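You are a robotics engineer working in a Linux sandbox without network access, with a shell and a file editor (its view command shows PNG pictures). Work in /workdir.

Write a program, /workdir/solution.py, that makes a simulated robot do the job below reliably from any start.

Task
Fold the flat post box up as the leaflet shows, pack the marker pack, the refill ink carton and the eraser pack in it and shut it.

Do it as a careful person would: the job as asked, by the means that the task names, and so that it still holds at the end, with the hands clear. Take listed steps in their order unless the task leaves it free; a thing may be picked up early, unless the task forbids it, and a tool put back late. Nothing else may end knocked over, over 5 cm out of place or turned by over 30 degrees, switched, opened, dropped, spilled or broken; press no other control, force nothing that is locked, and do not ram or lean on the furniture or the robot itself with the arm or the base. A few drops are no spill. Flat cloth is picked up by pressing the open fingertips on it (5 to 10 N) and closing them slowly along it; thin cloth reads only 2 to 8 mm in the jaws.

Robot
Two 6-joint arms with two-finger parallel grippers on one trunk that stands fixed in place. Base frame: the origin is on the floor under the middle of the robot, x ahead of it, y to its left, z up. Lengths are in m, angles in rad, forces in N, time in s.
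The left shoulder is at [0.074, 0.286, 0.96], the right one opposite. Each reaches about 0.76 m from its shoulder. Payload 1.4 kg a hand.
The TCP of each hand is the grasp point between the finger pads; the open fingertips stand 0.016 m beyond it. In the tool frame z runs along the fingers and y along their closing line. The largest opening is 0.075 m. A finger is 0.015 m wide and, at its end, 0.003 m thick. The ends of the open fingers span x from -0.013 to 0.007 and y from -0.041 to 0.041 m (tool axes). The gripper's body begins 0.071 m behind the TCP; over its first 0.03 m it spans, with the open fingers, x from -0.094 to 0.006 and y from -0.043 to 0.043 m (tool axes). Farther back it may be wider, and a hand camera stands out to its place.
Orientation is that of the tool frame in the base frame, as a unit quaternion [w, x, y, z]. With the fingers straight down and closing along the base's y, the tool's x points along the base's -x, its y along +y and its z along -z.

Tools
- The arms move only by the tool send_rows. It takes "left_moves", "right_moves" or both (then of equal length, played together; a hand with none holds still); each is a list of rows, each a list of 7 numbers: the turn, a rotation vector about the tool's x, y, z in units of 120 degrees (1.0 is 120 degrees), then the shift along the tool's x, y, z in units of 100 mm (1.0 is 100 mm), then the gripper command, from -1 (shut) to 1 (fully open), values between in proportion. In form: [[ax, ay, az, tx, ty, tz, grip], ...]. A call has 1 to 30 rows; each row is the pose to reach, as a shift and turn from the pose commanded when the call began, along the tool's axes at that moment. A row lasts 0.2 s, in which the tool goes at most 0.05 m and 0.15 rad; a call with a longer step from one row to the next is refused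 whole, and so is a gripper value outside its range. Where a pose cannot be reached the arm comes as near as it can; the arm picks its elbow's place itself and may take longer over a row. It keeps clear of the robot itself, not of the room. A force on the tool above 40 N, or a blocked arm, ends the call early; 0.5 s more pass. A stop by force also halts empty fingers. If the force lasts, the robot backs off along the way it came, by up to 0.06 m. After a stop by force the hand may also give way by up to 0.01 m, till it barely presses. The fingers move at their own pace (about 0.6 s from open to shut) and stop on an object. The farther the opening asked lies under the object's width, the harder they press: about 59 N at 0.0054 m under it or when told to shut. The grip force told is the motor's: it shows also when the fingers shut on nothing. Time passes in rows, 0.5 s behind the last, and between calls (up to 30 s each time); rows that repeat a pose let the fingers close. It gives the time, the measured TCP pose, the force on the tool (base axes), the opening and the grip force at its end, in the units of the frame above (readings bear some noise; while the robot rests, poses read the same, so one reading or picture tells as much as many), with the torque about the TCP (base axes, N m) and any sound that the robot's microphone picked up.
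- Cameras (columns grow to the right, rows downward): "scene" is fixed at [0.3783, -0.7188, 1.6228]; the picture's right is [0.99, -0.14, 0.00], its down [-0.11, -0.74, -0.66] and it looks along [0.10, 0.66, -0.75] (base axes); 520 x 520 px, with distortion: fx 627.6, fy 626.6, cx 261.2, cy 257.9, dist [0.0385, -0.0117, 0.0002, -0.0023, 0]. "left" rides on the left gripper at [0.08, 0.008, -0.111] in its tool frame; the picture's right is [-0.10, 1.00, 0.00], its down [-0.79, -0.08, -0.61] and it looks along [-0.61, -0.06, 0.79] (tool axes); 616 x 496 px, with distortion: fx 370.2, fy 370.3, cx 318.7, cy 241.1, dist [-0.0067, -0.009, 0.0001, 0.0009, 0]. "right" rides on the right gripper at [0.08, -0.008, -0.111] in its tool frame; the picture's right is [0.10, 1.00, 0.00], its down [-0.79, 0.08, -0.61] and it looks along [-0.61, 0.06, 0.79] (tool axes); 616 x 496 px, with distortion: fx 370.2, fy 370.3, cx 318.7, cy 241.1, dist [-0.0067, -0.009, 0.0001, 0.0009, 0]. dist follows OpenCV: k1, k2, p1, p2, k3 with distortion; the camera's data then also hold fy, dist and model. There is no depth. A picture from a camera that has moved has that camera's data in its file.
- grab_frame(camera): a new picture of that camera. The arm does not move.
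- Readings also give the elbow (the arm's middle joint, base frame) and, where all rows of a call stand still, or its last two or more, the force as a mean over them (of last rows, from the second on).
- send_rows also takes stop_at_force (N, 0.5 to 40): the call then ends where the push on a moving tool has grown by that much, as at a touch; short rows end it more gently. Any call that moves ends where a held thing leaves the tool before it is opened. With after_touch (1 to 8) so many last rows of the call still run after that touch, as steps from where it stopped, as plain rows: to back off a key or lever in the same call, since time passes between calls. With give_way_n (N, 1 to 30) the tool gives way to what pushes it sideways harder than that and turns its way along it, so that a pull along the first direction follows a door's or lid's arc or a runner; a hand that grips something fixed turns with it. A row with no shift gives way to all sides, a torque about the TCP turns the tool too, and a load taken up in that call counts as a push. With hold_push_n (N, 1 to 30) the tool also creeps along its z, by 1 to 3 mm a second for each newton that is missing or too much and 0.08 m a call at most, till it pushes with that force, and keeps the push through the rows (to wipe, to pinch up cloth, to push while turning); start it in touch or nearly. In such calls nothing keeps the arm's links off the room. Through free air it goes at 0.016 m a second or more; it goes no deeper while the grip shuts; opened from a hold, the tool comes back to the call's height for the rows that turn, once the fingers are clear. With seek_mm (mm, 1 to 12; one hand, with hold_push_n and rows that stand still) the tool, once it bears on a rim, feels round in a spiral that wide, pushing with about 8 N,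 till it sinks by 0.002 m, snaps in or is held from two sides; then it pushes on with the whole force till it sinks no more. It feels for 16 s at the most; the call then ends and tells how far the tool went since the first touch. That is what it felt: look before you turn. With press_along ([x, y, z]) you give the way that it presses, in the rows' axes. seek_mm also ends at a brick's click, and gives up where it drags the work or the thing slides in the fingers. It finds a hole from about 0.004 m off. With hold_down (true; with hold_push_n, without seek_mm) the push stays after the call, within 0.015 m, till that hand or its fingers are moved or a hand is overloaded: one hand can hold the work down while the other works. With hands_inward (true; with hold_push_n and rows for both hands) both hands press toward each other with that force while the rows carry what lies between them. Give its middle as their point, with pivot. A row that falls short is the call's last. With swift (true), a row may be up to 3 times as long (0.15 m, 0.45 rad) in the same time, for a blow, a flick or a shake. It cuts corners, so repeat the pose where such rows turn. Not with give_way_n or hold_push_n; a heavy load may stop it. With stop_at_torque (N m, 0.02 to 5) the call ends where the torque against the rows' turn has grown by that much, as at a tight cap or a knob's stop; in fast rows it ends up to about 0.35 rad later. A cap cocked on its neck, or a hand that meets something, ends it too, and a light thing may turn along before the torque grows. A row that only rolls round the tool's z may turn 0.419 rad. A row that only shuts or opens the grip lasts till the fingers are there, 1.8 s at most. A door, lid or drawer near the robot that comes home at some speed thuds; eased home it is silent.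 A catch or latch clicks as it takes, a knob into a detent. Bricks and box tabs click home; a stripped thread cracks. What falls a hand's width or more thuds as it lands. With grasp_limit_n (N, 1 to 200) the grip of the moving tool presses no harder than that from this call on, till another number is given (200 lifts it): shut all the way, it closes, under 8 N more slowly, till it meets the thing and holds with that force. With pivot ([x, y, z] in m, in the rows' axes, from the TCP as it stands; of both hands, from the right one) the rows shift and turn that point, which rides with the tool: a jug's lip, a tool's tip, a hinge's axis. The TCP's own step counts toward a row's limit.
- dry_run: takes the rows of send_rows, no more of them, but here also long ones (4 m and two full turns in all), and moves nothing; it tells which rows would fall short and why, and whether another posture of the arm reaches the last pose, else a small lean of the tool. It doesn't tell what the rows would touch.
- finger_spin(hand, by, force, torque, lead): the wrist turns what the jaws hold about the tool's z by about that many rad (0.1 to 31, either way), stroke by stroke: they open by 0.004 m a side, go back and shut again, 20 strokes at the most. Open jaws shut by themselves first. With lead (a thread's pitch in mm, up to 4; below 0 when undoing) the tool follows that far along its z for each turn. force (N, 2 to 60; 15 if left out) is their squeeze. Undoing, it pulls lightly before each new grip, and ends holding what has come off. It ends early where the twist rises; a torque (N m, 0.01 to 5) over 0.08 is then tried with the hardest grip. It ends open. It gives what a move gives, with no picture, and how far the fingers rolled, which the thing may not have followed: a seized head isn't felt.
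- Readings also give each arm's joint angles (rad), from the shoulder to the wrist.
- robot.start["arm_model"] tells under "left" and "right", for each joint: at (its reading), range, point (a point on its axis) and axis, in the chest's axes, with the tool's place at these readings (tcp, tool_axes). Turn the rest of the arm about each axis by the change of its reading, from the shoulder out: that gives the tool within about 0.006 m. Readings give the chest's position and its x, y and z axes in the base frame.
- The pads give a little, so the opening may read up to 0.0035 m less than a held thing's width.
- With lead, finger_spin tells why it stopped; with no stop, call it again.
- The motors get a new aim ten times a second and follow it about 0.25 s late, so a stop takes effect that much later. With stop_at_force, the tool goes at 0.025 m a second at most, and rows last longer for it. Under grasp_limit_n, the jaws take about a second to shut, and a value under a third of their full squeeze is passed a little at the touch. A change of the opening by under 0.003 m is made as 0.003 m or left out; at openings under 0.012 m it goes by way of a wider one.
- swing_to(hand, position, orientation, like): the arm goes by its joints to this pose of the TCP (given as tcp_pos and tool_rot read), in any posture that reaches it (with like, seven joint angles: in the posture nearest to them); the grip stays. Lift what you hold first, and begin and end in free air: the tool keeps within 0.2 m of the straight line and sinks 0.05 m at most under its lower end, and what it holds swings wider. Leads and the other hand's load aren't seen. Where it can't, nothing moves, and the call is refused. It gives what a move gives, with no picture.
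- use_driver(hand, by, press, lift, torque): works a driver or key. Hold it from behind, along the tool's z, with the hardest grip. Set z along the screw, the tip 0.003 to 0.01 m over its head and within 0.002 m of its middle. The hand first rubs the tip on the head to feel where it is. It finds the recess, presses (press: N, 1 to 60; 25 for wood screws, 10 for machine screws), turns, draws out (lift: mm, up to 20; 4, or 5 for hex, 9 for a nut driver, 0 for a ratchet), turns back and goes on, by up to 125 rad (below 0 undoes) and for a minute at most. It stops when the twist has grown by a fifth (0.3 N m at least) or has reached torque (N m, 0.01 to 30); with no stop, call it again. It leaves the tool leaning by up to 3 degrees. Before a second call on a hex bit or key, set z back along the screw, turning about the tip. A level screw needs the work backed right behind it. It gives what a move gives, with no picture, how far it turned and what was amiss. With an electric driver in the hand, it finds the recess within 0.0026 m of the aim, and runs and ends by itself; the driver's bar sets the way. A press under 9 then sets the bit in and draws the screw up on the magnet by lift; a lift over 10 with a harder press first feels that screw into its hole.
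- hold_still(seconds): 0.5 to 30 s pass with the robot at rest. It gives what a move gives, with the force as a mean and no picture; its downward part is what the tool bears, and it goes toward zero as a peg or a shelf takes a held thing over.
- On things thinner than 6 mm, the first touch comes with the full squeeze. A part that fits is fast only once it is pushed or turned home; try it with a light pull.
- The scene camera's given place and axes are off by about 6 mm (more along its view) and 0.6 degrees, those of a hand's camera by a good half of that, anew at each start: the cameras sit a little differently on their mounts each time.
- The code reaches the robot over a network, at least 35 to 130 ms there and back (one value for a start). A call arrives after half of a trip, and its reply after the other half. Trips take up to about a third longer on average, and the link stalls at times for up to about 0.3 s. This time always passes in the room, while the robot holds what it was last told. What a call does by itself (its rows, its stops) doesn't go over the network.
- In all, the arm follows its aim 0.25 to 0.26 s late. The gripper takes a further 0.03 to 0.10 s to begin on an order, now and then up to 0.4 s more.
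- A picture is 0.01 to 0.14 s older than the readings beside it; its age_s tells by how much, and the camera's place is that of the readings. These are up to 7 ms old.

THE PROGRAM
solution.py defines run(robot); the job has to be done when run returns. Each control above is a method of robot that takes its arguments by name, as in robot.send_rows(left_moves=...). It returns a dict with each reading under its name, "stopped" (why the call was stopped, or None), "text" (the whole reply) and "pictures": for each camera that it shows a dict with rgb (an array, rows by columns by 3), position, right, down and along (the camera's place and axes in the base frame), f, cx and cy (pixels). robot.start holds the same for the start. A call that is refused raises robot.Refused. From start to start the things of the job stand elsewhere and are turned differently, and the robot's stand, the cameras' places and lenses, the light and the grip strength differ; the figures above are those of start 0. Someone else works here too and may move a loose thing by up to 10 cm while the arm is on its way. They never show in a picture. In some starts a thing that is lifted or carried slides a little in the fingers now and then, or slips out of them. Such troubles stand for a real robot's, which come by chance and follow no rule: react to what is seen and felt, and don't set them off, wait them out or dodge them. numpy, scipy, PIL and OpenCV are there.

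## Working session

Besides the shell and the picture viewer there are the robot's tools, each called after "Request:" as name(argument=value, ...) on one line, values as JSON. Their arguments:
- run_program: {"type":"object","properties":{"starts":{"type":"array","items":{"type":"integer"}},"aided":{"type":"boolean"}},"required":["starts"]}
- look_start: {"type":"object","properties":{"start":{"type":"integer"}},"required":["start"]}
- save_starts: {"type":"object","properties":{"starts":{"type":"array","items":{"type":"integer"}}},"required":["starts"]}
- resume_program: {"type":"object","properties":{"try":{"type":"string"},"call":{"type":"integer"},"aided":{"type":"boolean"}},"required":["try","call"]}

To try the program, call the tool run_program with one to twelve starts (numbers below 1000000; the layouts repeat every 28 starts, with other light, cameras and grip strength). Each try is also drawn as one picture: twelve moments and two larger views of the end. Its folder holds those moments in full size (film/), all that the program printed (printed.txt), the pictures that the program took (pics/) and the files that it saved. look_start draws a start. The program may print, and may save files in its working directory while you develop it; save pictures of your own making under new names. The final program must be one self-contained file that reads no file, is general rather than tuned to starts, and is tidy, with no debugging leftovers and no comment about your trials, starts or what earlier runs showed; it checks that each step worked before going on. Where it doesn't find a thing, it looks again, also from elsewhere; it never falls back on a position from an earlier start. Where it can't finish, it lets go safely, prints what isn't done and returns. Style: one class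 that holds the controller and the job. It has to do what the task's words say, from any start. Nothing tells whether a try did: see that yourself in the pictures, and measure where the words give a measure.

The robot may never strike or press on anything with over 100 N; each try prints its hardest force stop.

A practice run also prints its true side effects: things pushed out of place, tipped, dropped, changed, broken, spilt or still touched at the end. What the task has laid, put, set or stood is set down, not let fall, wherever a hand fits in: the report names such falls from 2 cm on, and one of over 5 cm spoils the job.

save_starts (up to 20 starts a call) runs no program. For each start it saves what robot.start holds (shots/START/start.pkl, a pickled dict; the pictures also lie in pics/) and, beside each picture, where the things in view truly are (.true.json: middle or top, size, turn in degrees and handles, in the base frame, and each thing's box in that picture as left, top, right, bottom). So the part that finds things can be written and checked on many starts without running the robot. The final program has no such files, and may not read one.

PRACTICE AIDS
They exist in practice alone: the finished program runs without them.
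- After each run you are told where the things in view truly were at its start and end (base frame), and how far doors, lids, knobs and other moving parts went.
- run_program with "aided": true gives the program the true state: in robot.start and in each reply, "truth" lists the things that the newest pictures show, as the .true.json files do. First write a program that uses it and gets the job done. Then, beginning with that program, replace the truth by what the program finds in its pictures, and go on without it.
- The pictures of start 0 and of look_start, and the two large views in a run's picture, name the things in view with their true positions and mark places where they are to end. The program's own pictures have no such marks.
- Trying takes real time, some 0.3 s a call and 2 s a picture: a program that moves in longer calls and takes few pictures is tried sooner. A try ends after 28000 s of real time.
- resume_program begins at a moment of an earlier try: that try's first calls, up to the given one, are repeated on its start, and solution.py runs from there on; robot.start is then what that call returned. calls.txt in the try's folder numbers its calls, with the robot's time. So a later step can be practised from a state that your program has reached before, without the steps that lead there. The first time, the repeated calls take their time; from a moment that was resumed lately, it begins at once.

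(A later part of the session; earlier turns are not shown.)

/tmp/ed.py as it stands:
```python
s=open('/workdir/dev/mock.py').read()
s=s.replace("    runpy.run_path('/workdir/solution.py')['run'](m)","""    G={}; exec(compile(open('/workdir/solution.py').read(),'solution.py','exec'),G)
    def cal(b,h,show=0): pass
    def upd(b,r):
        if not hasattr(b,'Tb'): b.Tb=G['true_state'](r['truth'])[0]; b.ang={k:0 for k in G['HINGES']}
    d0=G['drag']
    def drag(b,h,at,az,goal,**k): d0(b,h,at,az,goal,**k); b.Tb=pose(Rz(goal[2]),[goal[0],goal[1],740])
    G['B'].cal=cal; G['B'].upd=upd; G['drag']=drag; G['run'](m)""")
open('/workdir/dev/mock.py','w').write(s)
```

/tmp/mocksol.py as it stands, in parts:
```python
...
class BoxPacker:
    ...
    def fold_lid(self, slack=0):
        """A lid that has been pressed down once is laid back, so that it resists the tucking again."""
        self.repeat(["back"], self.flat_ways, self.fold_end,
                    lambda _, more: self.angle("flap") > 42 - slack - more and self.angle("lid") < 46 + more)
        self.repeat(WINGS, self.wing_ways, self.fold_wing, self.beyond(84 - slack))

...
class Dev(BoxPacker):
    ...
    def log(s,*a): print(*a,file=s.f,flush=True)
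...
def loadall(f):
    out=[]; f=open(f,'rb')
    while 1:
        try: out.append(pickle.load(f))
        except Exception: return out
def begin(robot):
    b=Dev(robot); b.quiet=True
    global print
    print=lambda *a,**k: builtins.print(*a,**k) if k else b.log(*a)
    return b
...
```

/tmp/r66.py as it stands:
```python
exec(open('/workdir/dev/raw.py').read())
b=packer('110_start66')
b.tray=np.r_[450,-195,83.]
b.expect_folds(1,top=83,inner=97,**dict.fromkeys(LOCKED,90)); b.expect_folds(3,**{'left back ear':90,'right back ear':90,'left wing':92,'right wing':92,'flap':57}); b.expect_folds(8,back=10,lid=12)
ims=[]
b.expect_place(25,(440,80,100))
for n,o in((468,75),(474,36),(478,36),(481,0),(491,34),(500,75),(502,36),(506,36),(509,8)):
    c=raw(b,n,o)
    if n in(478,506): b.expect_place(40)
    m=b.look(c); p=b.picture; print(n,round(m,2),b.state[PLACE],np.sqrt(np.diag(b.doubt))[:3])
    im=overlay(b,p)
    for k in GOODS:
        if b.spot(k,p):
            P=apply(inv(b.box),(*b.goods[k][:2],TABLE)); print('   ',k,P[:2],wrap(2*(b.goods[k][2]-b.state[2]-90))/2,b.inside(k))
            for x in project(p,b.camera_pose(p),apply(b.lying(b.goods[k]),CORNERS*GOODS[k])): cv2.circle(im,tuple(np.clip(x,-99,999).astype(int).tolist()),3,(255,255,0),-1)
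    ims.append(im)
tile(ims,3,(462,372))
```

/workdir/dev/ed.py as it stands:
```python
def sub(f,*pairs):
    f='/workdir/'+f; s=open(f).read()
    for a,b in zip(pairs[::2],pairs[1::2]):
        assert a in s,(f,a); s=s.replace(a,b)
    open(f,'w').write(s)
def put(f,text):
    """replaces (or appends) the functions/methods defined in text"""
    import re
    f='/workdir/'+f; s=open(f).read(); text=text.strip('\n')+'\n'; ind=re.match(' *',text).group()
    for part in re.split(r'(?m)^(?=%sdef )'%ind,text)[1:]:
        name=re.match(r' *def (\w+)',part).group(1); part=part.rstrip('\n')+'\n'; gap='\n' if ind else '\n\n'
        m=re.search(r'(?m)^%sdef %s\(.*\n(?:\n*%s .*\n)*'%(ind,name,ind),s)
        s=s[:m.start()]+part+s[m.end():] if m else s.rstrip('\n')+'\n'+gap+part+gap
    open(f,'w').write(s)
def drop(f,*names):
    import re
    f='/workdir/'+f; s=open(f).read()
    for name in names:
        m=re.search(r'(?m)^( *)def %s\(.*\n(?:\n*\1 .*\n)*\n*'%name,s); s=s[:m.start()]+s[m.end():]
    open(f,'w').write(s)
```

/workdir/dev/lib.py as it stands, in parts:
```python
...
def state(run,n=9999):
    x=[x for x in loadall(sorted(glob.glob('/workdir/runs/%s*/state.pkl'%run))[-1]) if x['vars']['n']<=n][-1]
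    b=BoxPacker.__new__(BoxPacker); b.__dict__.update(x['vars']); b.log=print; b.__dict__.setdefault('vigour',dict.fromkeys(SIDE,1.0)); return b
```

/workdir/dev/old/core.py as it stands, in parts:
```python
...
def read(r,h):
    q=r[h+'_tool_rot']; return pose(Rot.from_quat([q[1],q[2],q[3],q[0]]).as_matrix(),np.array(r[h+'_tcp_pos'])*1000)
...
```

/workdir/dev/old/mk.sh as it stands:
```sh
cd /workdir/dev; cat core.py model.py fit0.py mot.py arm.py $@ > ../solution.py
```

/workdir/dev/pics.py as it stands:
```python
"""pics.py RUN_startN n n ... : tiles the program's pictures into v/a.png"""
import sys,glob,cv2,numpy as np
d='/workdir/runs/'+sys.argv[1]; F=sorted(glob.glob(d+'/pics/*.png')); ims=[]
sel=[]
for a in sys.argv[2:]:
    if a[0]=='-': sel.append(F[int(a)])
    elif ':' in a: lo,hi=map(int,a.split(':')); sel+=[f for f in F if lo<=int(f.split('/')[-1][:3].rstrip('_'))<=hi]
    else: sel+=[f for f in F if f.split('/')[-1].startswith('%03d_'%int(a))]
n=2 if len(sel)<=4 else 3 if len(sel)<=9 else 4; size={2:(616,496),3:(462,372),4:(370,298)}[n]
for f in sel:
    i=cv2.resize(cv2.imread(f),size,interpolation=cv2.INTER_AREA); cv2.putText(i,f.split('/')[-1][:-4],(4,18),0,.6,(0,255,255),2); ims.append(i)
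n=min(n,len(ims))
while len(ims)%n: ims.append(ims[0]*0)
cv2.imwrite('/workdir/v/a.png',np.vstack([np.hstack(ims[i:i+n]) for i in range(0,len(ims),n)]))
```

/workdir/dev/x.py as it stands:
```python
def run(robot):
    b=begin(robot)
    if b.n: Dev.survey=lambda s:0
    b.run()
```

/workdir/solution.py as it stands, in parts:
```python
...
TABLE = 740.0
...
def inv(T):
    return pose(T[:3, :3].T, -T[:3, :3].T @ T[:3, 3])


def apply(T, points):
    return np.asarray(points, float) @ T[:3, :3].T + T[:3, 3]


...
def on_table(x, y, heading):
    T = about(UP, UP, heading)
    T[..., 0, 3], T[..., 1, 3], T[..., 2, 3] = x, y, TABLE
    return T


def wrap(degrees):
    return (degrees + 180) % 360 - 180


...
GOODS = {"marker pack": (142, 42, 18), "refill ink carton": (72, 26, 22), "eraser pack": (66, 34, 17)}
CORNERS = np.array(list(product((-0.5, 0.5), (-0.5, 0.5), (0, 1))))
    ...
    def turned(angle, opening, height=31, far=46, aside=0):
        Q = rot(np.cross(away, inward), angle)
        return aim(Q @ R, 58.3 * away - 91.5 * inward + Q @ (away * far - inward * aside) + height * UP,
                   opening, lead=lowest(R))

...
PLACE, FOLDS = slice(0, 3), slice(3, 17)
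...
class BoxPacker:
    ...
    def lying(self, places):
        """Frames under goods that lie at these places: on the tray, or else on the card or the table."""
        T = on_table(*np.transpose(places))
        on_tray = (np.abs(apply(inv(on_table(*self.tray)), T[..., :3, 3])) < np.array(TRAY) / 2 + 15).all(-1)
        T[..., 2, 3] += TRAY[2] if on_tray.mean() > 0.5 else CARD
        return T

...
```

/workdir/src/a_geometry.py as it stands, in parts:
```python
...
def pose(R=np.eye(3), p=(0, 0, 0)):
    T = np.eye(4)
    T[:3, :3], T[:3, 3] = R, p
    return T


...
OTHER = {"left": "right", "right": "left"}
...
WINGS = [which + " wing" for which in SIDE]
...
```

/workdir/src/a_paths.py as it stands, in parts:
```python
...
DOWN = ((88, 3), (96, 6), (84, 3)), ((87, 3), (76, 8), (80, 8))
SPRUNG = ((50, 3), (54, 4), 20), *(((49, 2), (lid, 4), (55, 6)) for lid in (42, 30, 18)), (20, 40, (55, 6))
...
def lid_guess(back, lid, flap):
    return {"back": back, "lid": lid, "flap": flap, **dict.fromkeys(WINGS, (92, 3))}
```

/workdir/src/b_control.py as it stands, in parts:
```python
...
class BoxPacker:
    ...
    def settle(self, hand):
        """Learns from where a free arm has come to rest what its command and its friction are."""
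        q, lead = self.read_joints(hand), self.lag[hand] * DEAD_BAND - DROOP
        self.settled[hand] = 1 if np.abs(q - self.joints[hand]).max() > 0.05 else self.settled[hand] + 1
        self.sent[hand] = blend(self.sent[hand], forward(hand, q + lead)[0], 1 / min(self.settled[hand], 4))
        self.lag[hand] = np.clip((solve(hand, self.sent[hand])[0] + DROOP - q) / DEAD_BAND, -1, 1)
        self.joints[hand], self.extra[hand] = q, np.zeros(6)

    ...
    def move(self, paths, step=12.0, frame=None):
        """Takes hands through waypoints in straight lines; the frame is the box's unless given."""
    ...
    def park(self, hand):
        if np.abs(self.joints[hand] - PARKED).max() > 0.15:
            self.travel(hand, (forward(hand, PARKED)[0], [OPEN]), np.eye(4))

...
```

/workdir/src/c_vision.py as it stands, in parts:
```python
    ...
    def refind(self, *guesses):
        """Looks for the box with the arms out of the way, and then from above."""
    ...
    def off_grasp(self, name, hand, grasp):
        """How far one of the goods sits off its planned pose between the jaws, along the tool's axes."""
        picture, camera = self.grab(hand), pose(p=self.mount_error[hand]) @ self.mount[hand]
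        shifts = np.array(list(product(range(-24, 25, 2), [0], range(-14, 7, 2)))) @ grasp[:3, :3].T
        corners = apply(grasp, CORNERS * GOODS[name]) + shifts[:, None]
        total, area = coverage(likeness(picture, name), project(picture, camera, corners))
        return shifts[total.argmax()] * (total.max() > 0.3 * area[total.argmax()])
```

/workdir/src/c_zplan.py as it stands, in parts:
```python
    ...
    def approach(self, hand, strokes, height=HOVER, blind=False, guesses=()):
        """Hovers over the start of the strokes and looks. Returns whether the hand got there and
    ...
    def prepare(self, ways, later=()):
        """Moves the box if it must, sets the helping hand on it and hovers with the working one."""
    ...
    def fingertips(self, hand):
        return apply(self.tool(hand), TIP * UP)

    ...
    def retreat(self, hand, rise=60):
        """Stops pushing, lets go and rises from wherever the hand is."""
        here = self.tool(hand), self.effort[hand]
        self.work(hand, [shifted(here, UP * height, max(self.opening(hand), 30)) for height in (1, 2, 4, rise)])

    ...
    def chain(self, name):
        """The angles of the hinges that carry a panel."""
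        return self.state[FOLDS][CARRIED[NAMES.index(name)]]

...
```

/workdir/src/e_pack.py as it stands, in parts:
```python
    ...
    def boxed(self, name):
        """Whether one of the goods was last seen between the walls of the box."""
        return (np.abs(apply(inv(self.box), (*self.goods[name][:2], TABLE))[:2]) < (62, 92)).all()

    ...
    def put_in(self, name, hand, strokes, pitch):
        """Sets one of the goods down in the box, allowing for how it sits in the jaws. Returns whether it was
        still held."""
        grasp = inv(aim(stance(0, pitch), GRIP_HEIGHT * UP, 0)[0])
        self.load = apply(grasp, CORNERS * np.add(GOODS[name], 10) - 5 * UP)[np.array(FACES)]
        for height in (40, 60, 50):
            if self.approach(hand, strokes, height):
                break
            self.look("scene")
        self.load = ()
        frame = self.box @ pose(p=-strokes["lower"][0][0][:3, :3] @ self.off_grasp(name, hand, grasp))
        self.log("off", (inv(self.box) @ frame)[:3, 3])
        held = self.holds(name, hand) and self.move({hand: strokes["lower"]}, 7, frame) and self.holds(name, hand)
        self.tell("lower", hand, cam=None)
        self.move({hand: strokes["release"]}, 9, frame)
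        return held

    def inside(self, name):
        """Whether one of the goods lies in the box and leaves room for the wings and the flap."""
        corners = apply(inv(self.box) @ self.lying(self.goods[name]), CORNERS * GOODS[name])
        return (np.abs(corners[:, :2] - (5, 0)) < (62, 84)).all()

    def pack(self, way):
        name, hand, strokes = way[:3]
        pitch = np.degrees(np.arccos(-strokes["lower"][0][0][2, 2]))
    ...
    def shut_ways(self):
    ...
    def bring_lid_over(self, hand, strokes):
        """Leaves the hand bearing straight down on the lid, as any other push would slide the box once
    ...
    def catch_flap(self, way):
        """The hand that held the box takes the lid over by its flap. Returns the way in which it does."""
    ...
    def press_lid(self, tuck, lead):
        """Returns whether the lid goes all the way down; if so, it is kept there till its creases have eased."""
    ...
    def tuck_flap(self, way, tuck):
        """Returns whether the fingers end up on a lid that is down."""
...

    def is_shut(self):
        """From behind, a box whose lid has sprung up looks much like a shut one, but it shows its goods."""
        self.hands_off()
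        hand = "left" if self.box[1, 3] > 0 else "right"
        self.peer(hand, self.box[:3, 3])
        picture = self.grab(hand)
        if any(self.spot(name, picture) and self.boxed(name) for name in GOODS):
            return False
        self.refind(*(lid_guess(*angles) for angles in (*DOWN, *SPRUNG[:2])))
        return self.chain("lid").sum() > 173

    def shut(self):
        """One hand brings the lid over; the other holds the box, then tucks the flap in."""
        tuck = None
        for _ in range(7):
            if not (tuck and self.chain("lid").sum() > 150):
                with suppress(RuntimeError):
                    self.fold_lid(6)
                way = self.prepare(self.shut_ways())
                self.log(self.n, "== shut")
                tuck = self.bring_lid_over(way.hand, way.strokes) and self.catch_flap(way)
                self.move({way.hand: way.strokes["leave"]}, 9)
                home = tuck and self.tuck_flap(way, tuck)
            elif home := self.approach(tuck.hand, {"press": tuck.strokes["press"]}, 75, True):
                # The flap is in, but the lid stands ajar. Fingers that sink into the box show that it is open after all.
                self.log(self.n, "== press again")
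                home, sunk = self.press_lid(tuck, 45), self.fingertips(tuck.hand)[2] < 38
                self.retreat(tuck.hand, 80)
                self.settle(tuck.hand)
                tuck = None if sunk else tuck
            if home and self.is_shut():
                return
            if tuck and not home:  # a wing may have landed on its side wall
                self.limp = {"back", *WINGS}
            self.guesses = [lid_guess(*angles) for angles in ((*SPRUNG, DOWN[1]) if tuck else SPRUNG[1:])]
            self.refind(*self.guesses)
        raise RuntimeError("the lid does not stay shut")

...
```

```bash
cd /workdir; python dev/pics.py 110_start66 529:600; cat dev/mock.py | head -80
```

```text
"""mock.py start | mock.py run call : kinematic stand-in; catches crashes, long rows and reach problems offline"""
import sys,os,json,pickle,glob
exec(compile(open('/tmp/mocksol.py').read(),'solution.py','exec'))
B=[]; _begin=begin
def begin(r): B.append(_begin(r)); return B[0]
class Mock:
    class Refused(Exception): pass
    def __init__(s,n):
        s.start=pickle.load(open(f'/workdir/shots/{n%28}/start.pkl','rb')); s.start['truth']=list({t['name']:t for c in ERRORS for t in json.load(open(f'/workdir/shots/{n%28}/pics/000_{c}.true.json'))['things']}.values())
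        s.T={h:forward(h,np.delete(s.start[h+'_joint angles'],2))[0] for h in SIDE}; s.g={h:.075 for h in SIDE}; s.n=0; s.rows=0
    def state(s):
        r={k:v for k,v in s.start.items() if k not in('arm_model','truth','pictures')}; s.n+=1; r['stopped']=None; r['text']=''; r['heard']='click'*2*any(abs(g-.013)<1e-4 for g in s.g.values())
        for h in SIDE: r[h+'_grip_force']=4.5; r[h+'_gripper_width']=s.g[h]; r[h+'_joint angles']=list(np.insert(B[0].joints[h] if B and B[0].effort[h][1:].any() else solve(h,s.T[h])[0],2,0))
        return r
    def send_rows(s,**k):
        s.lim=k.get('grasp_limit_n',getattr(s,'lim',200))
        for h in SIDE:
            T0=s.T[h]; bad=None
            for row in k.get(h+'_moves',[]):
                T=T0@pose(rot(row[:3],120),np.array(row[3:6])*100); D=inv(s.T[h])@T
                if np.linalg.norm(D[:3,3])>50 or np.linalg.norm(turn_of(D))>8.59: raise s.Refused('long row')
                if solve(h,T)[1]<0.01: bad=solve(h,T)[0].round(2).tolist()
                s.T[h]=T; s.g[h]=max((row[6]+1)*.0375,.008)
            if bad: print('call',s.n+1,h,'at limit',bad)
        s.rows+=max(len(k.get(h+'_moves',[])) for h in SIDE)
        g=gap(*[arm_balls(h,s.T[h],s.g[h]*1000)[1] for h in SIDE])
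        if g<15: print('call',s.n+1,'arms gap',round(g))
        return s.state()
    def hold_still(s,seconds): return s.state()
def mock_survey(b):
    p=dict(b.reading['pictures']['scene'],camera='scene'); P=[dict(p,shown=b.unhidden(p,b.camera_pose(p)))]; H=[dict(b.reading['pictures'][h],camera=h,joints=b.read_joints(h),opening=75) for h in SIDE]
    b.expect_place(1,b.tp); b.map_table(P,P+[dict(p,shown=b.unhidden(p,b.camera_pose(p))) for p in H])
    m=[t for t in b.truth if t['name'] in('marker pack','eraser pack')]; c=np.array([t['centre'][:2] for t in m])*1000; d=c[1]-c[0]
    if np.hypot(*b.tray[:2]-c.mean(0))>25:
        b.tray=np.r_[c.mean(0),np.degrees(np.arctan2(d[1],d[0]))]; t=distance_from(stamp([rectangle(*TRAY)],b.tray)>0); tall=distance_from((b.ground[...,2]==0)&(t>60)); b.ground[...,1:]=np.dstack([np.min([t,tall,MAP[...,0]-130],0),tall]); b.log('mock tray')
def mock_spot(b,k,p):
    if b.angle('lid')>40: return False
    t=[t for t in b.truth if t['name']==k][0]; b.goods[k]=np.r_[np.array(t['centre'][:2])*1000,t['yaw']]; return True
Dev.off_grasp=lambda *a: np.zeros(3)
Dev.survey=mock_survey; Dev.spot=mock_spot; Dev.holds=Dev.inside=lambda *a:True
def mock_look(b,camera,*g,**k):
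    if g: b.expect_folds(0,**g[0])
    b.doubt[:17]=0; b.doubt[:,:17]=0
    for h in HINGES:
        if b.angle(h)==25: b.expect(h,35,0)
    return True
Dev.look=mock_look; Dev.grab=lambda *a:None; Dev.tell=lambda *a,**k:None; Dev.mark=lambda s:pickle.dumps({k:v for k,v in s.vars().items() if k!='ground'}); Dev.calibrate=lambda *a:None
if __name__=='__main__':
    d='/tmp/mock/'+sys.argv[1]; os.makedirs(d,exist_ok=True); os.chdir(d)
    if len(sys.argv)>2:
        f=glob.glob('/workdir/runs/%s*/state.pkl'%sys.argv[1])[0]; m=Mock(int(f.split('start')[1].split('/')[0])); S=[x for x in loadall(f) if x['vars']['n']<=int(sys.argv[2])][-1]
        m.T={h:forward(h,S['q'][h])[0] for h in SIDE}; m.start=dict(m.state(),time=S['time'],truth=m.start['truth']); m.n=S['vars']['n']
    else: m=Mock(int(sys.argv[1]))
    run(m); pickle.dump(B[0].vars(),open('end.pkl','wb')); builtins.print(open('log.txt').read()[-1500:],'mock ok',m.n,'calls',m.rows/5,'s')
```

View /workdir/v/a.png

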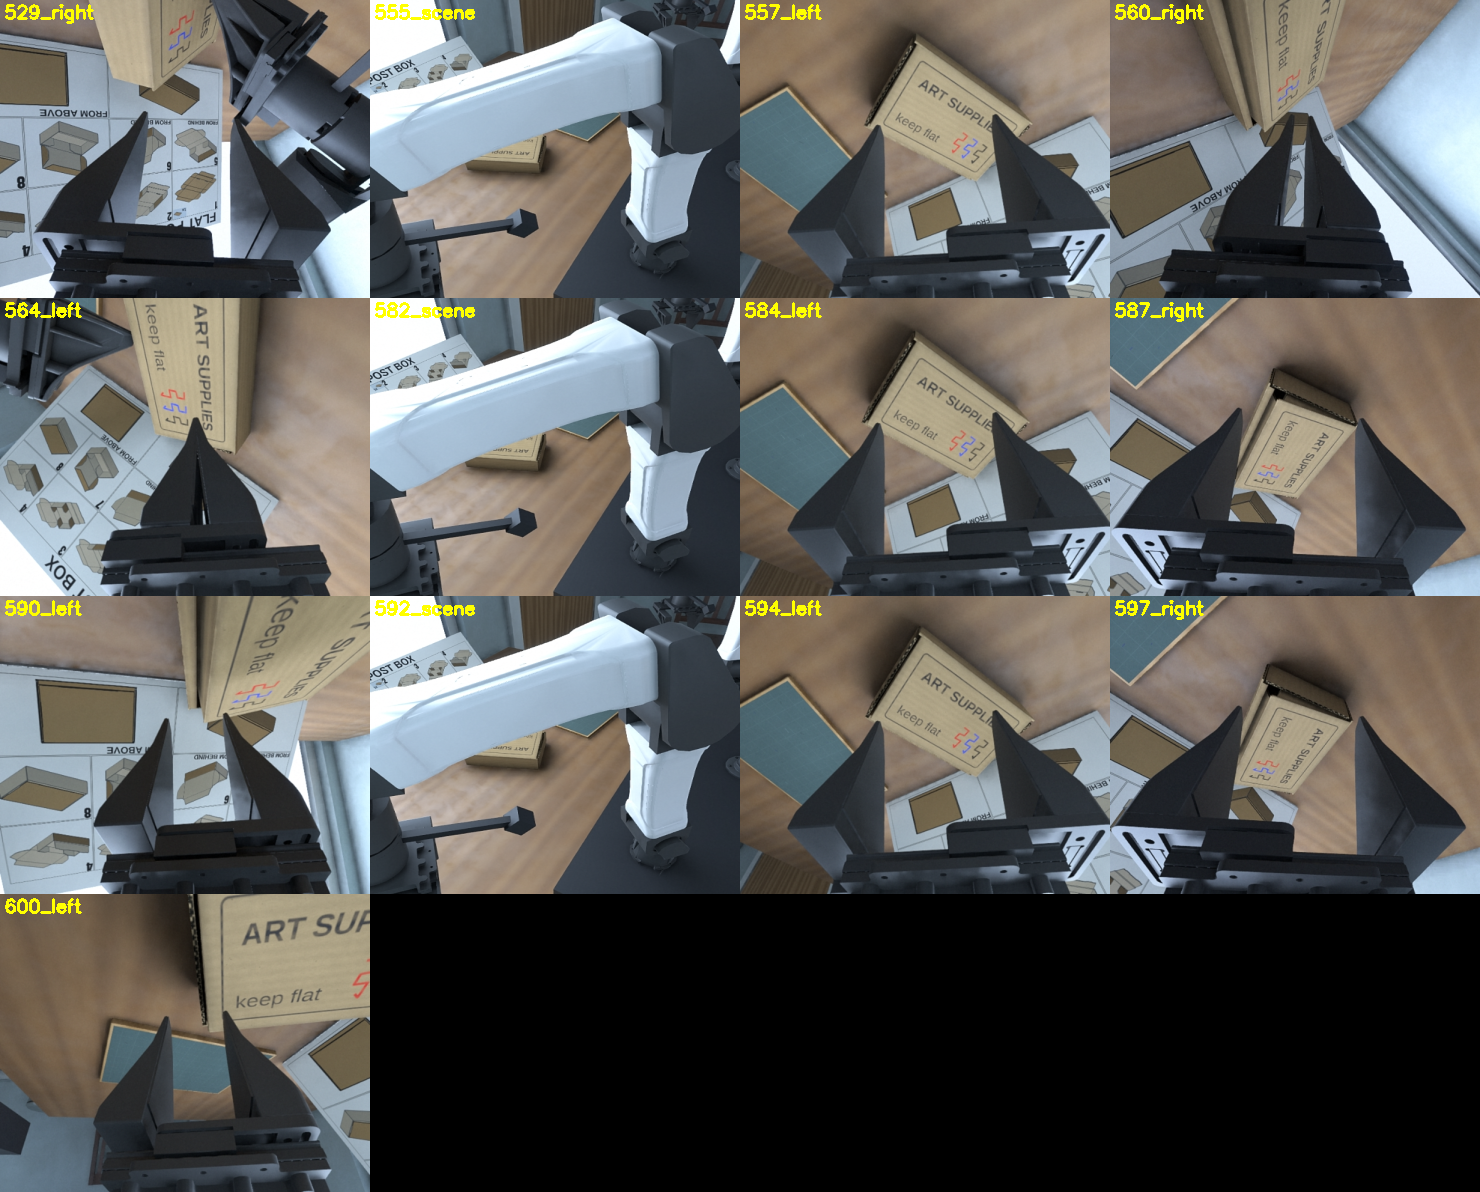

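```bash
cd /workdir; cat > /tmp/t_turn.py <<'E'
exec(open('/workdir/dev/lib.py').read())
out=[]
for f in sorted(glob.glob('/workdir/runs/10[4-9]*/state.pkl')):
    last=set()
    for x in loadall(f):
        v=x['vars']
        if v['packed']!=last:
            for k in v['packed']:
                if k in v['goods']:
                    P=apply(inv(on_table(*v['state'][PLACE])),(*v['goods'][k][:2],TABLE))
                    out.append((round(abs(wrap(2*(v['goods'][k][2]-v['state'][2]-90))/2),1),f.split('/')[-2],k,P[:2].round().tolist()))
            last=set(v['packed'])
out.sort(reverse=True); print(len(out))
for o in out[:25]: print(o)
E
(OMP_NUM_THREADS=1 timeout 170 python /tmp/t_turn.py > /tmp/turn.txt 2>&1 &) ; cp solution.py /tmp/keep.py; cat dev/mk.sh dev/mockall.sh; sh dev/mk.sh x.py; sh dev/mockall.sh 10 2>&1 | tail -20; python dev/final.py; cat /tmp/turn.txt
```

```text
cd /workdir; cat src/*.py dev/dbg.py dev/$1 dev/tail.py > solution.py
cd /workdir; cp solution.py /tmp/mocksol.py; export OMP_NUM_THREADS=1 OPENBLAS_NUM_THREADS=1
echo ${@:-$(seq 0 27)} | tr ' ' '\n' | xargs -P2 -I{} sh -c 'python dev/mock.py {} > /tmp/mock/{}.out 2>&1'
for n in ${@:-$(seq 0 27)}; do echo -n "$n: c$(grep -c carry /tmp/mock/$n/log.txt) $(grep -E 'Stopped|CRASH|Error' /tmp/mock/$n.out | cut -c1-250 | sed 's/Not done.*//') $(grep -c 'at limit' /tmp/mock/$n.out | sed 's/^0$//')| "; done
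10: c11  | 2099 lines 121
                # The flap is in, but the lid stands ajar. Fingers that sink into the box show that it is open after all.
```

```bash
cd /workdir; sed -i 's/# The flap is in, but the lid stands ajar. Fingers that sink into the box show that it is open after all./# The lid stands ajar with its flap in; if the fingers sink into the box, it is open after all./' src/e_pack.py; python dev/final.py; sleep 20; cat /tmp/turn.txt; tail -3 /tmp/mock/10.out
```

```text
2099 lines 120
345 REFIND
The box is folded, packed and shut.
 mock ok 348 calls 801.4 s
```

```bash
sleep 30; cat /tmp/turn.txt; pgrep -f t_turn
```

```text
13543
13545
```

```bash
for i in $(seq 70); do pgrep -f t_turn.py >/dev/null || break; sleep 1; done; cat /tmp/turn.txt
```

```text
237
(np.float64(44.3), '107_start49', 'eraser pack', [-106.0, 178.0])
(np.float64(40.0), '108_start45', 'marker pack', [16.0, -4.0])
(np.float64(36.3), '108_start45', 'refill ink carton', [-43.0, -6.0])
(np.float64(35.6), '108_start45', 'eraser pack', [-0.0, -72.0])
(np.float64(25.1), '104_start27', 'refill ink carton', [-21.0, 271.0])
(np.float64(17.2), '106_start36', 'eraser pack', [-21.0, -40.0])
(np.float64(6.9), '109_start52', 'refill ink carton', [-24.0, 46.0])
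(np.float64(6.9), '106_start60', 'refill ink carton', [-20.0, 41.0])
(np.float64(6.2), '106_start35', 'marker pack', [31.0, 4.0])
(np.float64(6.1), '107_start44', 'refill ink carton', [-21.0, 41.0])
(np.float64(5.8), '104_start26', 'eraser pack', [-20.0, -48.0])
(np.float64(5.2), '109_start55', 'eraser pack', [-19.0, -33.0])
(np.float64(5.1), '105_start50', 'marker pack', [22.0, -8.0])
(np.float64(5.0), '105_start31', 'marker pack', [25.0, 0.0])
(np.float64(4.7), '109_start56', 'eraser pack', [-28.0, -48.0])
(np.float64(4.6), '106_start37', 'refill ink carton', [-16.0, 39.0])
(np.float64(4.3), '106_start35', 'refill ink carton', [-20.0, 37.0])
(np.float64(4.2), '104_start27', 'refill ink carton', [-21.0, 40.0])
(np.float64(4.0), '109_start52', 'refill ink carton', [-21.0, 46.0])
(np.float64(4.0), '107_start45', 'marker pack', [28.0, 7.0])
(np.float64(4.0), '106_start41', 'eraser pack', [-26.0, -41.0])
(np.float64(4.0), '105_start29', 'eraser pack', [-21.0, -49.0])
(np.float64(3.9), '107_start49', 'refill ink carton', [-24.0, 38.0])
(np.float64(3.9), '107_start48', 'refill ink carton', [-14.0, 37.0])
(np.float64(3.9), '104_start27', 'marker pack', [22.0, -6.0])
```

```bash
cd /workdir; grep -n "eraser" runs/106_start36/log.txt | tail -6 | cut -c1-200; cat > /tmp/e3.py <<'E'
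exec(open('/workdir/dev/ed.py').read())
put('src/e_pack.py','''
    def inside(self, name):
        """Whether one of the goods lies in the box and leaves room for the wings and the flap. One that leans
        on a wall looks turned."""
        T = inv(self.box) @ self.lying(self.goods[name])
        return abs(T[0, 0]) < 0.21 and (np.abs(apply(T, CORNERS * GOODS[name])[:, :2] - (5, 0)) < (62, 84)).all()
''')
E
python /tmp/e3.py; python dev/final.py; python -m pyflakes solution.py 2>&1 | head; python -c "
import ast;ast.parse(open('solution.py').read())"; python /tmp/r66.py 2>&1 | tail -12; cp solution.py bak/clean2.py; cp -r src bak/src19; grep -n "self.log\|self.tell" solution.py
```

```text
158:514 spot eraser l [ 3. -6. -1.]
159:way eraser pack left [ 0.  -0.6 -0.8]
161:517 == eraser pack
162:519 spot eraser l [ 4. -8. -1.]
170:534 spot eraser l [11. -7. 16.] in [-15. -40.  24.] 1 23
191:595 spot eraser l FAILED
2100 lines 120
python3.13: No module named pyflakes
502 0.65 [447.7  55.4 137.7] [5.6 5.2 0.9]
    marker pack [31.1 -2.2] -0.0517537294178112 True
    refill ink carton [-21.8  35.4] -2.7184203960844684 True
    eraser pack [ -3.1 -62.4] -88.71842039608447 False
506 0.66 [471.9  83.7 113.4] [5.6 5.3 0.9]
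    marker pack [36.9 -2.3] -5.41607534368768 True
    refill ink carton [-20.   34.7] -0.7494086770209947 True
    eraser pack [-17.2 -60.8] -81.41607534368768 False
509 0.45 [472.   85.4 113.7] [5.5 5.  0.8]
    marker pack [33.7  2.1] -3.6861172577923753 True
    refill ink carton [-18.3  32.6] 0.8138827422076247 True
    eraser pack [ -5. -95.] 13.813882742207625 False
```

```bash
cd /workdir; cat dev/x.py dev/tail.py; sed -n 160,200p runs/106_start36/log.txt | cut -c1-220; grep -n "^53[0-6] " runs/106_start36/calls.txt; sed -n 60,120p dev/dbg.py
```

```text
def run(robot):
    b=begin(robot)
    if b.n: Dev.survey=lambda s:0
    b.run()

_run=run
def run(robot):
    try: _run(robot)
    except Exception as e:
        with open('log.txt','a') as f: print('CRASH',repr(e)[:300],[(t.name,t.lineno) for t in traceback.extract_tb(e.__traceback__)][-5:],file=f)
516 look l 0.82  [ 6. -2. -0.] 
517 == eraser pack
519 spot eraser l [ 4. -8. -1.]
522 reach [ 1.1 -2.   7.7] [421. 252. 149.] 
525 look l 0.79  [ 5. -2. -0.] 
528 lower l [-29.4 -46.2  21.8] F [ 1  0 10] w33/15N [422. 252. 149.] 
530 REFIND
532 look s 0.75  [ 7. -3.  0.] 
534 look l 0.68  [ 6. -3. -0.] 
534 spot refill l [ 4. -3. -0.] in [-17.  21.  14.] 3 0
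534 spot eraser l [11. -7. 16.] in [-15. -40.  24.] 1 23
534 spot marker l [ 6. -2. -0.] in [34.  9. 12.] 0 0
carry to [458. 171. 112.] left 16 0 
536 look l 0.50  [ 5. -4. -0.] 
way lid left [-0.6 -0.  -0.8] [-55.5  40. ] [ 0.6 -0.5 -0.6]
543 look r 0.51  [ 3. -2.  0.] 
547 look l 0.58  [ 1. -2. -1.] 
548 == shut
556 half l [32.7 41.5 74.2] F [ 2 -3  1] w0/40N r [-58.5  32.4  53.4] F [-6  6 18] w8/0N [455. 179. 113.] back=91 rbe=90 lid=50
559 slide l [24.  40.9 77.2] F [ 5 -1  0] w0/39N [455. 179. 113.] lid=54
561 slid l [25.7 41.1 76.1] F [0 2 4] w0/39N r [-58.9  32.6  53.1] F [-5  3 18] w7/0N [455. 179. 113.] 
box slid [456.3 175.6 112.1]
564 look r 0.61  [ -7. -14.  -0.] lid=44(54) flap=51(55)
567 touch r [-30.7  65.  129.2] F [ 1 -1  1] w55/0N [455. 179. 113.] flap=55
569 catch r [-38.4  66.   99.6] F [0 3 1] w55/0N [455. 179. 113.] lid=62 flap=67
572 fence l [99.2 51.6 11.7] F [ 6  1 22] w75/0N r [-38.   65.8  99.6] F [0 2 2] w55/0N [455. 178. 113.] 
583 tuck r [-23.8  78.9  57. ] F [ 1 -8 -2] w55/1N [456. 177. 114.] back=87 lid=86 lw=92 flap=91
585 hop r [-44.8  74.3  73.4] F [ 3 -1 -1] w66/0N [465. 168. 123.] lid=95 flap=85
589 home r [-45.4  81.2  49.5] F [-3  6 11] w66/0N [465. 168. 123.] 
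595 spot marker l FAILED
595 spot refill l FAILED in [-17.  23.  14.] 2 0
595 spot eraser l FAILED
595 REFIND
597 look s 0.00 FAILED [-17.  -4. -10.] back=88(88) lid=96? flap=84 lw=92 rw=92
599 look l 0.78  [ 2. -2. -1.] back=87(88) lid=95(96) flap=80?(84) lw=93(92) rw=92
The box is folded, packed and shut.
530:530 1263.8 s send_rows
531:531 1267.8 s send_rows
532:532 1267.9 s grab_frame
533:533 1272.3 s send_rows
534:534 1272.3 s grab_frame
535:535 1281.3 s send_rows
536:536 1281.4 s grab_frame
            if ok: e=s.goods[k]-P; e[2]=wrap(2*e[2])/2; o=[e.round()]
            if np.abs(q).max()<120: o+=['in',q.round(),round(wrap(2*(P[2]-s.tp[2]-90))/2),t[0].get('tilt')]
        s.log(s.n,'spot',k[:6],p['camera'][0],*([] if ok else ['FAILED']),*o); return ok
    def refind(s,*g): s.log(s.n,'REFIND'); BoxPacker.refind(s,*g)
    def look(s,camera,*g,**k):
        sd0=np.sqrt(np.diag(s.doubt))[FOLDS]+[9*bool(g and h in g[0]) for h in HINGES]; s.match=0; ok=BoxPacker.look(s,camera,*g,**k); p=s.picture; sd=np.sqrt(np.diag(s.doubt))[FOLDS]; fr=getattr(s,'fresh',{})
        e=s.state[PLACE]-s.tp if s.truth and s.tp is not None else s.state[PLACE].copy(); e[2]=wrap(e[2])
        txt=' '.join('%s=%.0f%s%s'%(SH(h),s.angle(h),'?' if d>4 else '','(%.0f)'%fr[h] if h in fr else '') for h,d0,d in zip(HINGES,sd0,sd) if d0>4 or abs(s.angle(h)-fr.get(h,s.angle(h)))>5)
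        if not s.quiet or not ok or txt or np.abs(e).max()>5 or s.match<.6: s.log(s.n,'look',p['camera'][0],'%.2f'%s.match,'' if ok else 'FAILED',e.round(),txt)
        if s.cheat:
            for h in HINGES:
                if h in fr and abs(s.angle(h)-fr[h])>4: s.expect(h,fr[h],1)
            if np.abs(e).max()>4: s.expect_place(1,s.tp)
        s.mark(); return ok
    def tell(s,tag='',*hands,cam='scene'):
        if not isinstance(tag,str) and not s.wordy: return
        if tag in('swing','enter','pull','stand','raise','turn','release') or tag=='grip' and s.opening(hands[0])>.8: return
        if cam: s.grab(cam)
        if not s.truth: s.tp=s.state[PLACE].copy()
        o=[]
        for h in hands: o+=[h[0],apply(inv(on_table(*s.tp))@s.box@s.tool(h),[0,0,TIP]),'F',(np.array(s.reading[h+'_force'])@s.box[:3,:3]).round().astype(int),'w%.0f/%.0fN'%(s.opening(h),s.reading[h+'_grip_force'])]
        s.log(s.n,tag,*o,s.tp.round(),' '.join('%s=%.0f'%(SH(k),v) for k,v in s.ta.items() if abs(v-s.told.get(k,0))>1.5)); s.told=dict(s.ta)
def loadall(f):
    out=[]; f=open(f,'rb')
    while 1:
        try: out.append(pickle.load(f))
        except Exception: return out
def begin(robot):
    b=Dev(robot); b.quiet=True
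    global print
    print=lambda *a,**k: builtins.print(*a,**k) if k else b.log(*a)
    return b
def stage(b,names,ways,do):
    names=list(names)
    while names:
        W=[ways(n) for n in names]; name,hand,st=b.prepare(sum(W,[]),W); b.log(b.n,'==',name); do(name,hand,st); names.remove(name)
def steps(b,h,tag,path,cam='scene',each=False):
    for p in ([[w] for w in path] if each else [path]): b.move({h:p}); b.tell(tag,h,cam=cam)
import builtins, traceback
Hold.__module__='builtins'; builtins.Hold=Hold
```

```bash
cd /workdir; cat > dev/y.py <<'E'
def run(robot):
    b=begin(robot)
    b.packed.discard('eraser pack'); b.quiet=False
    calls=[]; real=Dev.is_shut
    def once(s):
        calls.append(1); r=real(s); s.log('is_shut',r); return r and len(calls)>1
    Dev.is_shut=once
    for k in ('survey','fold_walls','check_ears'): setattr(Dev,k,lambda s:0)
    b.run()
E
sh dev/mk.sh y.py
```

```text
(no output)
```

Request:
resume_program(try="106_start36", call=534, aided=true)

```text
start 36: the program ran to its end; ended at 1770 s after 220 calls; force stops 0; side effects: none; picture: runs/111_start36/film.png
truly, at the start (base frame, m): flat post box middle [0.418, 0.266, 0.741], turned -87.0 degrees; marker pack middle [0.47, -0.135, 0.758], turned 133.0 degrees; flat post box inside top [0.42, 0.266, 0.743], turned -87.0 degrees; refill ink carton middle [0.547, -0.094, 0.76], turned 126.0 degrees; eraser pack middle [0.588, -0.019, 0.757], turned 138.0 degrees; flat post box front wall middle [0.333, 0.261, 0.741], turned to -0.0 degrees (shut 90.0, open 0.0); flat post box wall top middle [0.305, 0.259, 0.741], turned to -0.0 degrees (shut 90.0, open 0.0); flat post box inner wall middle [0.278, 0.258, 0.741], turned to -0.0 degrees (shut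 90.0, open 0.0); flat post box left front ear middle [0.324, 0.376, 0.741], turned to -0.0 degrees (shut 90.0, open 0.0); flat post box left side middle [0.412, 0.381, 0.741], turned to 0.0 degrees (shut 90.0, open 0.0); flat post box back wall middle [0.504, 0.271, 0.741], turned to -0.0 degrees (shut 90.0, open 0.0); flat post box right front ear middle [0.338, 0.145, 0.741], turned to -0.0 degrees (shut 90.0, open 0.0); flat post box right side middle [0.425, 0.15, 0.741], turned to 0.0 degrees (shut 90.0, open 0.0); flat post box left back ear middle [0.497, 0.386, 0.741], turned to 0.0 degrees (shut 90.0, open 0.0); flat post box right back ear middle [0.51, 0.155, 0.741], turned to 0.0 degrees (shut 90.0, open 0.0); flat post box lid middle [0.584, 0.275, 0.741], turned to -0.0 degrees (shut 90.0, open 0.0)
truly, at the end (base frame, m): flat post box middle [0.407, 0.152, 0.741], turned 18.0 degrees; flat post box inside top [0.406, 0.154, 0.743], turned 18.0 degrees; flat post box back wall middle [0.387, 0.212, 0.766], turned to 87.6 degrees (shut 90.0, open 0.0); flat post box left back ear middle [0.327, 0.188, 0.766], turned to 89.4 degrees (shut 90.0, open 0.0); flat post box lid middle [0.405, 0.159, 0.786], turned to 95.8 degrees (shut 90.0, open 0.0)
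truly, parts that move: flat post box front wall turns from 90 (shut) to 0 (open) degrees: -0 at the start, -1.3 to 90.7 on the way, 89.5 at the end; flat post box wall top turns from 90 (shut) to 0 (open) degrees: -0 at the start, -0.4 to 93.6 on the way, 81 at the end; flat post box inner wall turns from 90 (shut) to 0 (open) degrees: -0 at the start, -0 to 111 on the way, 98 at the end; flat post box left front ear turns from 90 (shut) to 0 (open) degrees: -0 at the start, -77.3 to 152.2 on the way, 89.6 at the end; flat post box left side turns from 90 (shut) to 0 (open) degrees: 0 at the start, 0 to 160.4 on the way, 89.8 at the end; flat post box back wall turns from 90 (shut) to 0 (open) degrees: -0 at the start, -0.5 to 90.6 on the way, 87.6 at the end; flat post box right front ear turns from 90 (shut) to 0 (open) degrees: -0 at the start, -15.9 to 161.7 on the way, 89.6 at the end; flat post box right side turns from 90 (shut) to 0 (open) degrees: 0 at the start, 0 to 141.9 on the way, 89.8 at the end
```

```bash
cd /workdir; cut -c1-200 runs/111_start36/log.txt; python dev/final.py; cmp solution.py bak/clean2.py && echo same
```

```text
resumed 106_start36 534
536 spot eraser l FAILED in [-15. -40.  24.] 1 23
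537 spot eraser s [ 10. -10.  11.] in [-15. -40.  24.] 1 23
way eraser pack left [ 0.  -0.1 -1. ]
539 look l 0.74  [ 6. -2. -0.] 
540 == eraser pack
542 spot eraser l [ 4. -2. -3.] in [-15. -40.  24.] 1 23
544 spot eraser l [8. 1. 3.] in [-15. -40.  24.] 1 23
547 reach [-0.4 -2.2  1.2] [-0.7  1.7  4. ] [427. 250. 148.] 
550 look l 0.74  [ 6. -2. -0.] 
off [ 0. 20.  6.]
553 lower l [-28.1 -17.5  14.7] F [ 0 -1  4] w33/12N [427. 250. 148.] 
555 REFIND
557 look s 0.78  [ 8. -1.  2.] 
559 look l 0.66  [ 6. -4.  0.] 
559 spot refill l [ 4. -2. -0.] in [-18.  27.  14.] 6 0
559 spot eraser l [15. -8. 17.] in [-19. -22.  28.] 2 32
559 spot marker l [ 5. -2.  0.] in [35. 10. 12.] 0 0
561 spot eraser l [12. -5. 14.] in [-19. -22.  28.] 2 32
way eraser pack left [ 0.  -0.4 -0.9]
563 look l 0.72  [ 6. -3.  0.] 
564 == eraser pack
566 spot eraser l [-2. -4. -6.] in [-19. -22.  28.] 2 32
568 spot eraser l [10. -6.  9.] in [-19. -22.  28.] 2 32
570 spot eraser l [ 1. -4. -6.] in [-19. -22.  28.] 2 32
572 spot eraser l [10. -4.  8.] in [-19. -22.  28.] 2 32
575 reach [ 0.8 -6.4 -3. ] [-0.3 -1.8  5.5] [426. 224. 142.] 
578 look l 0.64  [ 0.  0. -3.] 
off [ 0. 12. -6.]
581 lower l [-29.4 -28.4  12.7] F [ 2 -1  8] w33/13N [426. 224. 142.] rbe=85
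583 REFIND
585 look s 0.81  [ 6. -3.  0.] 
587 look l 0.64  [ 5. -3. -0.] 
587 spot refill l [ 4. -2.  0.] in [-20.  33.  14.] 5 0
587 spot eraser l [14. -8. 20.] in [-14. -14.  28.] 0 31
587 spot marker l [ 4. -2. -0.] in [37. 10. 12.] 2 0
589 spot eraser l [11. -6. 17.] in [-14. -14.  28.] 0 31
way eraser pack left [ 0.  -0.1 -1. ]
591 look l 0.65  [ 5. -2. -0.] 
592 == eraser pack
594 spot eraser l [ 8.  8. -4.] in [-14. -14.  28.] 0 31
596 spot eraser l [ 8. -4.  5.] in [-14. -14.  28.] 0 31
598 spot eraser l [8. 0. 1.] in [-14. -14.  28.] 0 31
601 reach [ 1.2 -2.1 -0.6] [ 1.  -0.4  3.7] [429. 222. 141.] 
604 look l 0.60  [ 5. -1. -0.] 
off [ 0. 18. -6.]
607 lower l [-24.  -19.    6.2] F [ 3 -1  8] w34/12N [429. 222. 141.] 
609 REFIND
611 look s 0.81  [ 7. -1.  2.] 
613 look l 0.65  [ 4. -4.  0.] 
613 spot refill l [ 3. -2.  1.] in [-20.  34.  14.] 5 0
613 spot eraser l [14. -8. 19.] in [-17. -14.  28.] 1 31
613 spot marker l [ 4. -3. -0.] in [38. 10. 12.] 1 0
615 spot eraser l [12. -7. 13.] in [-17. -14.  28.] 1 31
carry to [435. 242. 177.] left 16 0 
617 look l 0.53  [ 4. -4. -0.] 
623 look l 0.58  [ 4. -3.  1.] 
way eraser pack left [ 0.   0.1 -1. ]
625 look l 0.42  [ 3. -3.  1.] 
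626 == eraser pack
628 spot eraser l [-4. -5. -7.] in [-18. -17.  27.] 3 30
630 spot eraser l [ 4. -6.  1.] in [-18. -17.  27.] 3 30
632 spot eraser l [ 5. -7.  2.] in [-18. -17.  27.] 3 30
635 reach [ 1.1  0.6 -0.4] [-0.4 -1.4  3.6] [430. 241. 177.] 
638 look l 0.50  [ 2. -2.  0.] 
off [ 0.  0. -6.]
641 lower l [-23.5 -33.6   5.1] F [-4  0  6] w33/14N [430. 241. 177.] 
643 REFIND
646 look s 0.80  [ 5. -5. -0.] 
648 look l 0.70  [ 4. -3.  0.] 
648 spot refill l [ 4. -3. -1.] in [-20.  33.  14.] 5 0
648 spot eraser l [ 6. -3. -5.] in [-15. -37.  11.] 1 0
648 spot marker l [ 4. -2.  1.] in [37. 10. 12.] 1 0
carry to [410. 163. 105.] left 16 2 
650 look l 0.63  [ 4. -3.  0.] 
655 look l 0.72  [ 2. -3.  0.] 
way lid left [-0.6 -0.  -0.8] [-55.5  40. ] [ 0.6 -0.3 -0.7]
658 look r 0.66  [ 2. -2. -0.] 
662 look l 0.50  [ 0. -0. -1.] 
663 == shut
671 half l [33.9  1.1 74. ] F [ 3 -1  1] w0/41N r [-59.2  34.7  53.1] F [-6  0 20] w8/0N [405. 166. 106.] back=90 lbe=90 rbe=90 lid=50
674 slide l [18.   0.  84.7] F [ 4  5 -1] w0/41N [405. 166. 106.] lid=52
676 slid l [19.2  0.2 83.7] F [1 2 2] w0/41N r [-60.3  34.5  52.1] F [-5  2 18] w8/0N [405. 166. 106.] 
box slid [405.2 165.6 104.9]
679 look r 0.64  [ 0. -3. -0.] lid=52(52) flap=55(57)
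682 touch r [-28.8  14.8 119.3] F [-5  5  3] w55/0N [405. 166. 106.] flap=64
684 catch r [-33.3  14.5  98.6] F [-4  3  2] w55/0N [405. 167. 105.] lid=62 flap=75
687 fence l [100.4   0.9  12.5] F [ 3 -3 20] w74/0N r [-33.3  14.7  98.6] F [-2  2  2] w55/0N [405. 167. 105.] 
697 tuck r [-23.2  20.1  58.5] F [-1 -3 -1] w55/1N [404. 166. 104.] back=87 lid=86 rw=90 flap=95
699 hop r [-48.1  12.   72.7] F [ 8 -8  0] w66/0N [407. 152. 108.] lid=92 flap=88
703 home r [-52.2  16.9  48.9] F [-3  5 10] w66/0N [407. 152. 108.] lid=96 flap=84
709 spot marker l FAILED
709 spot refill l FAILED
709 spot eraser l FAILED
709 REFIND
711 look s 0.00 FAILED [-1. 11. -3.] back=88(88) lid=96?(96) flap=84 lw=92 rw=92
713 look l 0.77  [ 2. -1. -0.] back=87(88) lid=95(96) flap=80?(84) lw=95(92) rw=92
is_shut True
713 REFIND
715 look s 0.00 FAILED [ 2. -1. -0.] back=50(88) lid=54(96) flap=20? lw=92 rw=92
717 look l 0.78  [ 3. -2. -0.] back=87(88) lid=95(96) flap=80?(84) lw=91(92) rw=92
  ## 718 ['right hand out of reach, approached as far as the arm can: row 18 (row 18: the arm would meet the other arm; s']
718 REFIND
721 look s 0.00 FAILED [ 3. -2. -0.] back=50(88) lid=54(96) flap=20? lw=92 rw=92
723 look l 0.79  [ 4. -0.  0.] back=87(88) lid=95(96) flap=80?(84) lw=92(92) rw=92
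  ## 724 ['right hand out of reach, approached as far as the arm can: row 18 (row 18: the arm would meet the other arm; s']
724 REFIND
727 look s 0.00 FAILED [ 4. -0.  0.] back=50(88) lid=54(96) flap=20? lw=92 rw=92
729 look l 0.76  [ 3. -2. -0.] back=87(88) lid=95(96) flap=80?(84) lw=91(92) rw=92
  ## 730 ['right hand out of reach, approached as far as the arm can: row 18 (row 18: the arm would meet the other arm; s']
730 REFIND
733 look s 0.00 FAILED [ 3. -2. -0.] back=50(88) lid=54(96) flap=20? lw=92 rw=92
735 look l 0.79  [ 3. -1. -0.] back=86(88) lid=96(96) flap=80?(84) lw=93(92) rw=92
  ## 736 ['right hand out of reach, approached as far as the arm can: row 17 (row 17: the arm would meet the other arm; s']
736 REFIND
739 look s 0.00 FAILED [ 3. -1. -0.] back=50(88) lid=54(96) flap=20? lw=92 rw=92
741 look l 0.78  [ 3. -2. -0.] back=87(88) lid=95(96) flap=80?(84) lw=91(92) rw=92
  ## 742 ['right hand out of reach, approached as far as the arm can: row 18 (row 18: the arm would meet the other arm; s']
742 REFIND
745 look s 0.00 FAILED [ 3. -2. -0.] back=50(88) lid=54(96) flap=20? lw=92 rw=92
747 look l 0.79  [ 3. -1. -0.] back=87(88) lid=96(96) flap=80?(84) lw=92(92) rw=92
  ## 748 ['right hand out of reach, approached as far as the arm can: row 18 (row 18: the arm would meet the other arm; s']
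748 REFIND
751 look s 0.00 FAILED [ 3. -1. -0.] back=50(88) lid=54(96) flap=20? lw=92 rw=92
753 look l 0.78  [ 3. -2. -0.] back=87(88) lid=96(96) flap=80?(84) lw=91(92) rw=92
Stopped: the lid does not stay shut. Not done: shutting the box.
2100 lines 120
same
```

```bash
cd /workdir; cat > /tmp/e4.py <<'E'
exec(open('/workdir/dev/ed.py').read())
sub('src/e_pack.py','''        frame = self.box @ pose(p=-strokes["lower"][0][0][:3, :3] @ self.off_grasp(name, hand, grasp))
''','''        # What has been picked out of the box again sits askew in the jaws, which would mislead the camera.
        off = np.zeros(3) if self.boxed(name) else self.off_grasp(name, hand, grasp)
        frame = self.box @ pose(p=-strokes["lower"][0][0][:3, :3] @ off)
''')
put('src/e_pack.py','''
    def shut(self):
        """One hand brings the lid over; the other holds the box, then tucks the flap in."""
        tuck = None
        for _ in range(7):
            if tuck and self.chain("lid").sum() > 150:
                home, tuck = self.press_again(tuck)
            else:
                with suppress(RuntimeError):
                    self.fold_lid(6)
                way = self.prepare(self.shut_ways())
                self.log(self.n, "== shut")
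                tuck = self.bring_lid_over(way.hand, way.strokes) and self.catch_flap(way)
                self.move({way.hand: way.strokes["leave"]}, 9)
                home = tuck and self.tuck_flap(way, tuck)
            if home and self.is_shut():
                return
            if tuck and not home:  # a wing may have landed on its side wall
                self.limp = {"back", *WINGS}
            self.guesses = [lid_guess(*angles) for angles in ((*SPRUNG, DOWN[1]) if tuck else SPRUNG[1:])]
            self.refind(*self.guesses)
        raise RuntimeError("the lid does not stay shut")
''')
sub('src/e_pack.py','''    def is_shut(self):
''','''    def press_again(self, tuck):
        """Presses harder on a lid that stands ajar with its flap in. Returns whether it is down, and the tuck
        unless the fingers sank into a box that is open after all."""
        self.park(OTHER[tuck.hand])
        if not self.approach(tuck.hand, {"press": tuck.strokes["press"]}, 75, True):
            return False, tuck
        self.log(self.n, "== press again")
        home, sunk = self.press_lid(tuck, 45), self.fingertips(tuck.hand)[2] < 38
        self.retreat(tuck.hand, 80)
        self.settle(tuck.hand)
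        return home, None if sunk else tuck

    def is_shut(self):
''')
E
python /tmp/e4.py; sh dev/mk.sh y.py
```

```text
(no output)
```

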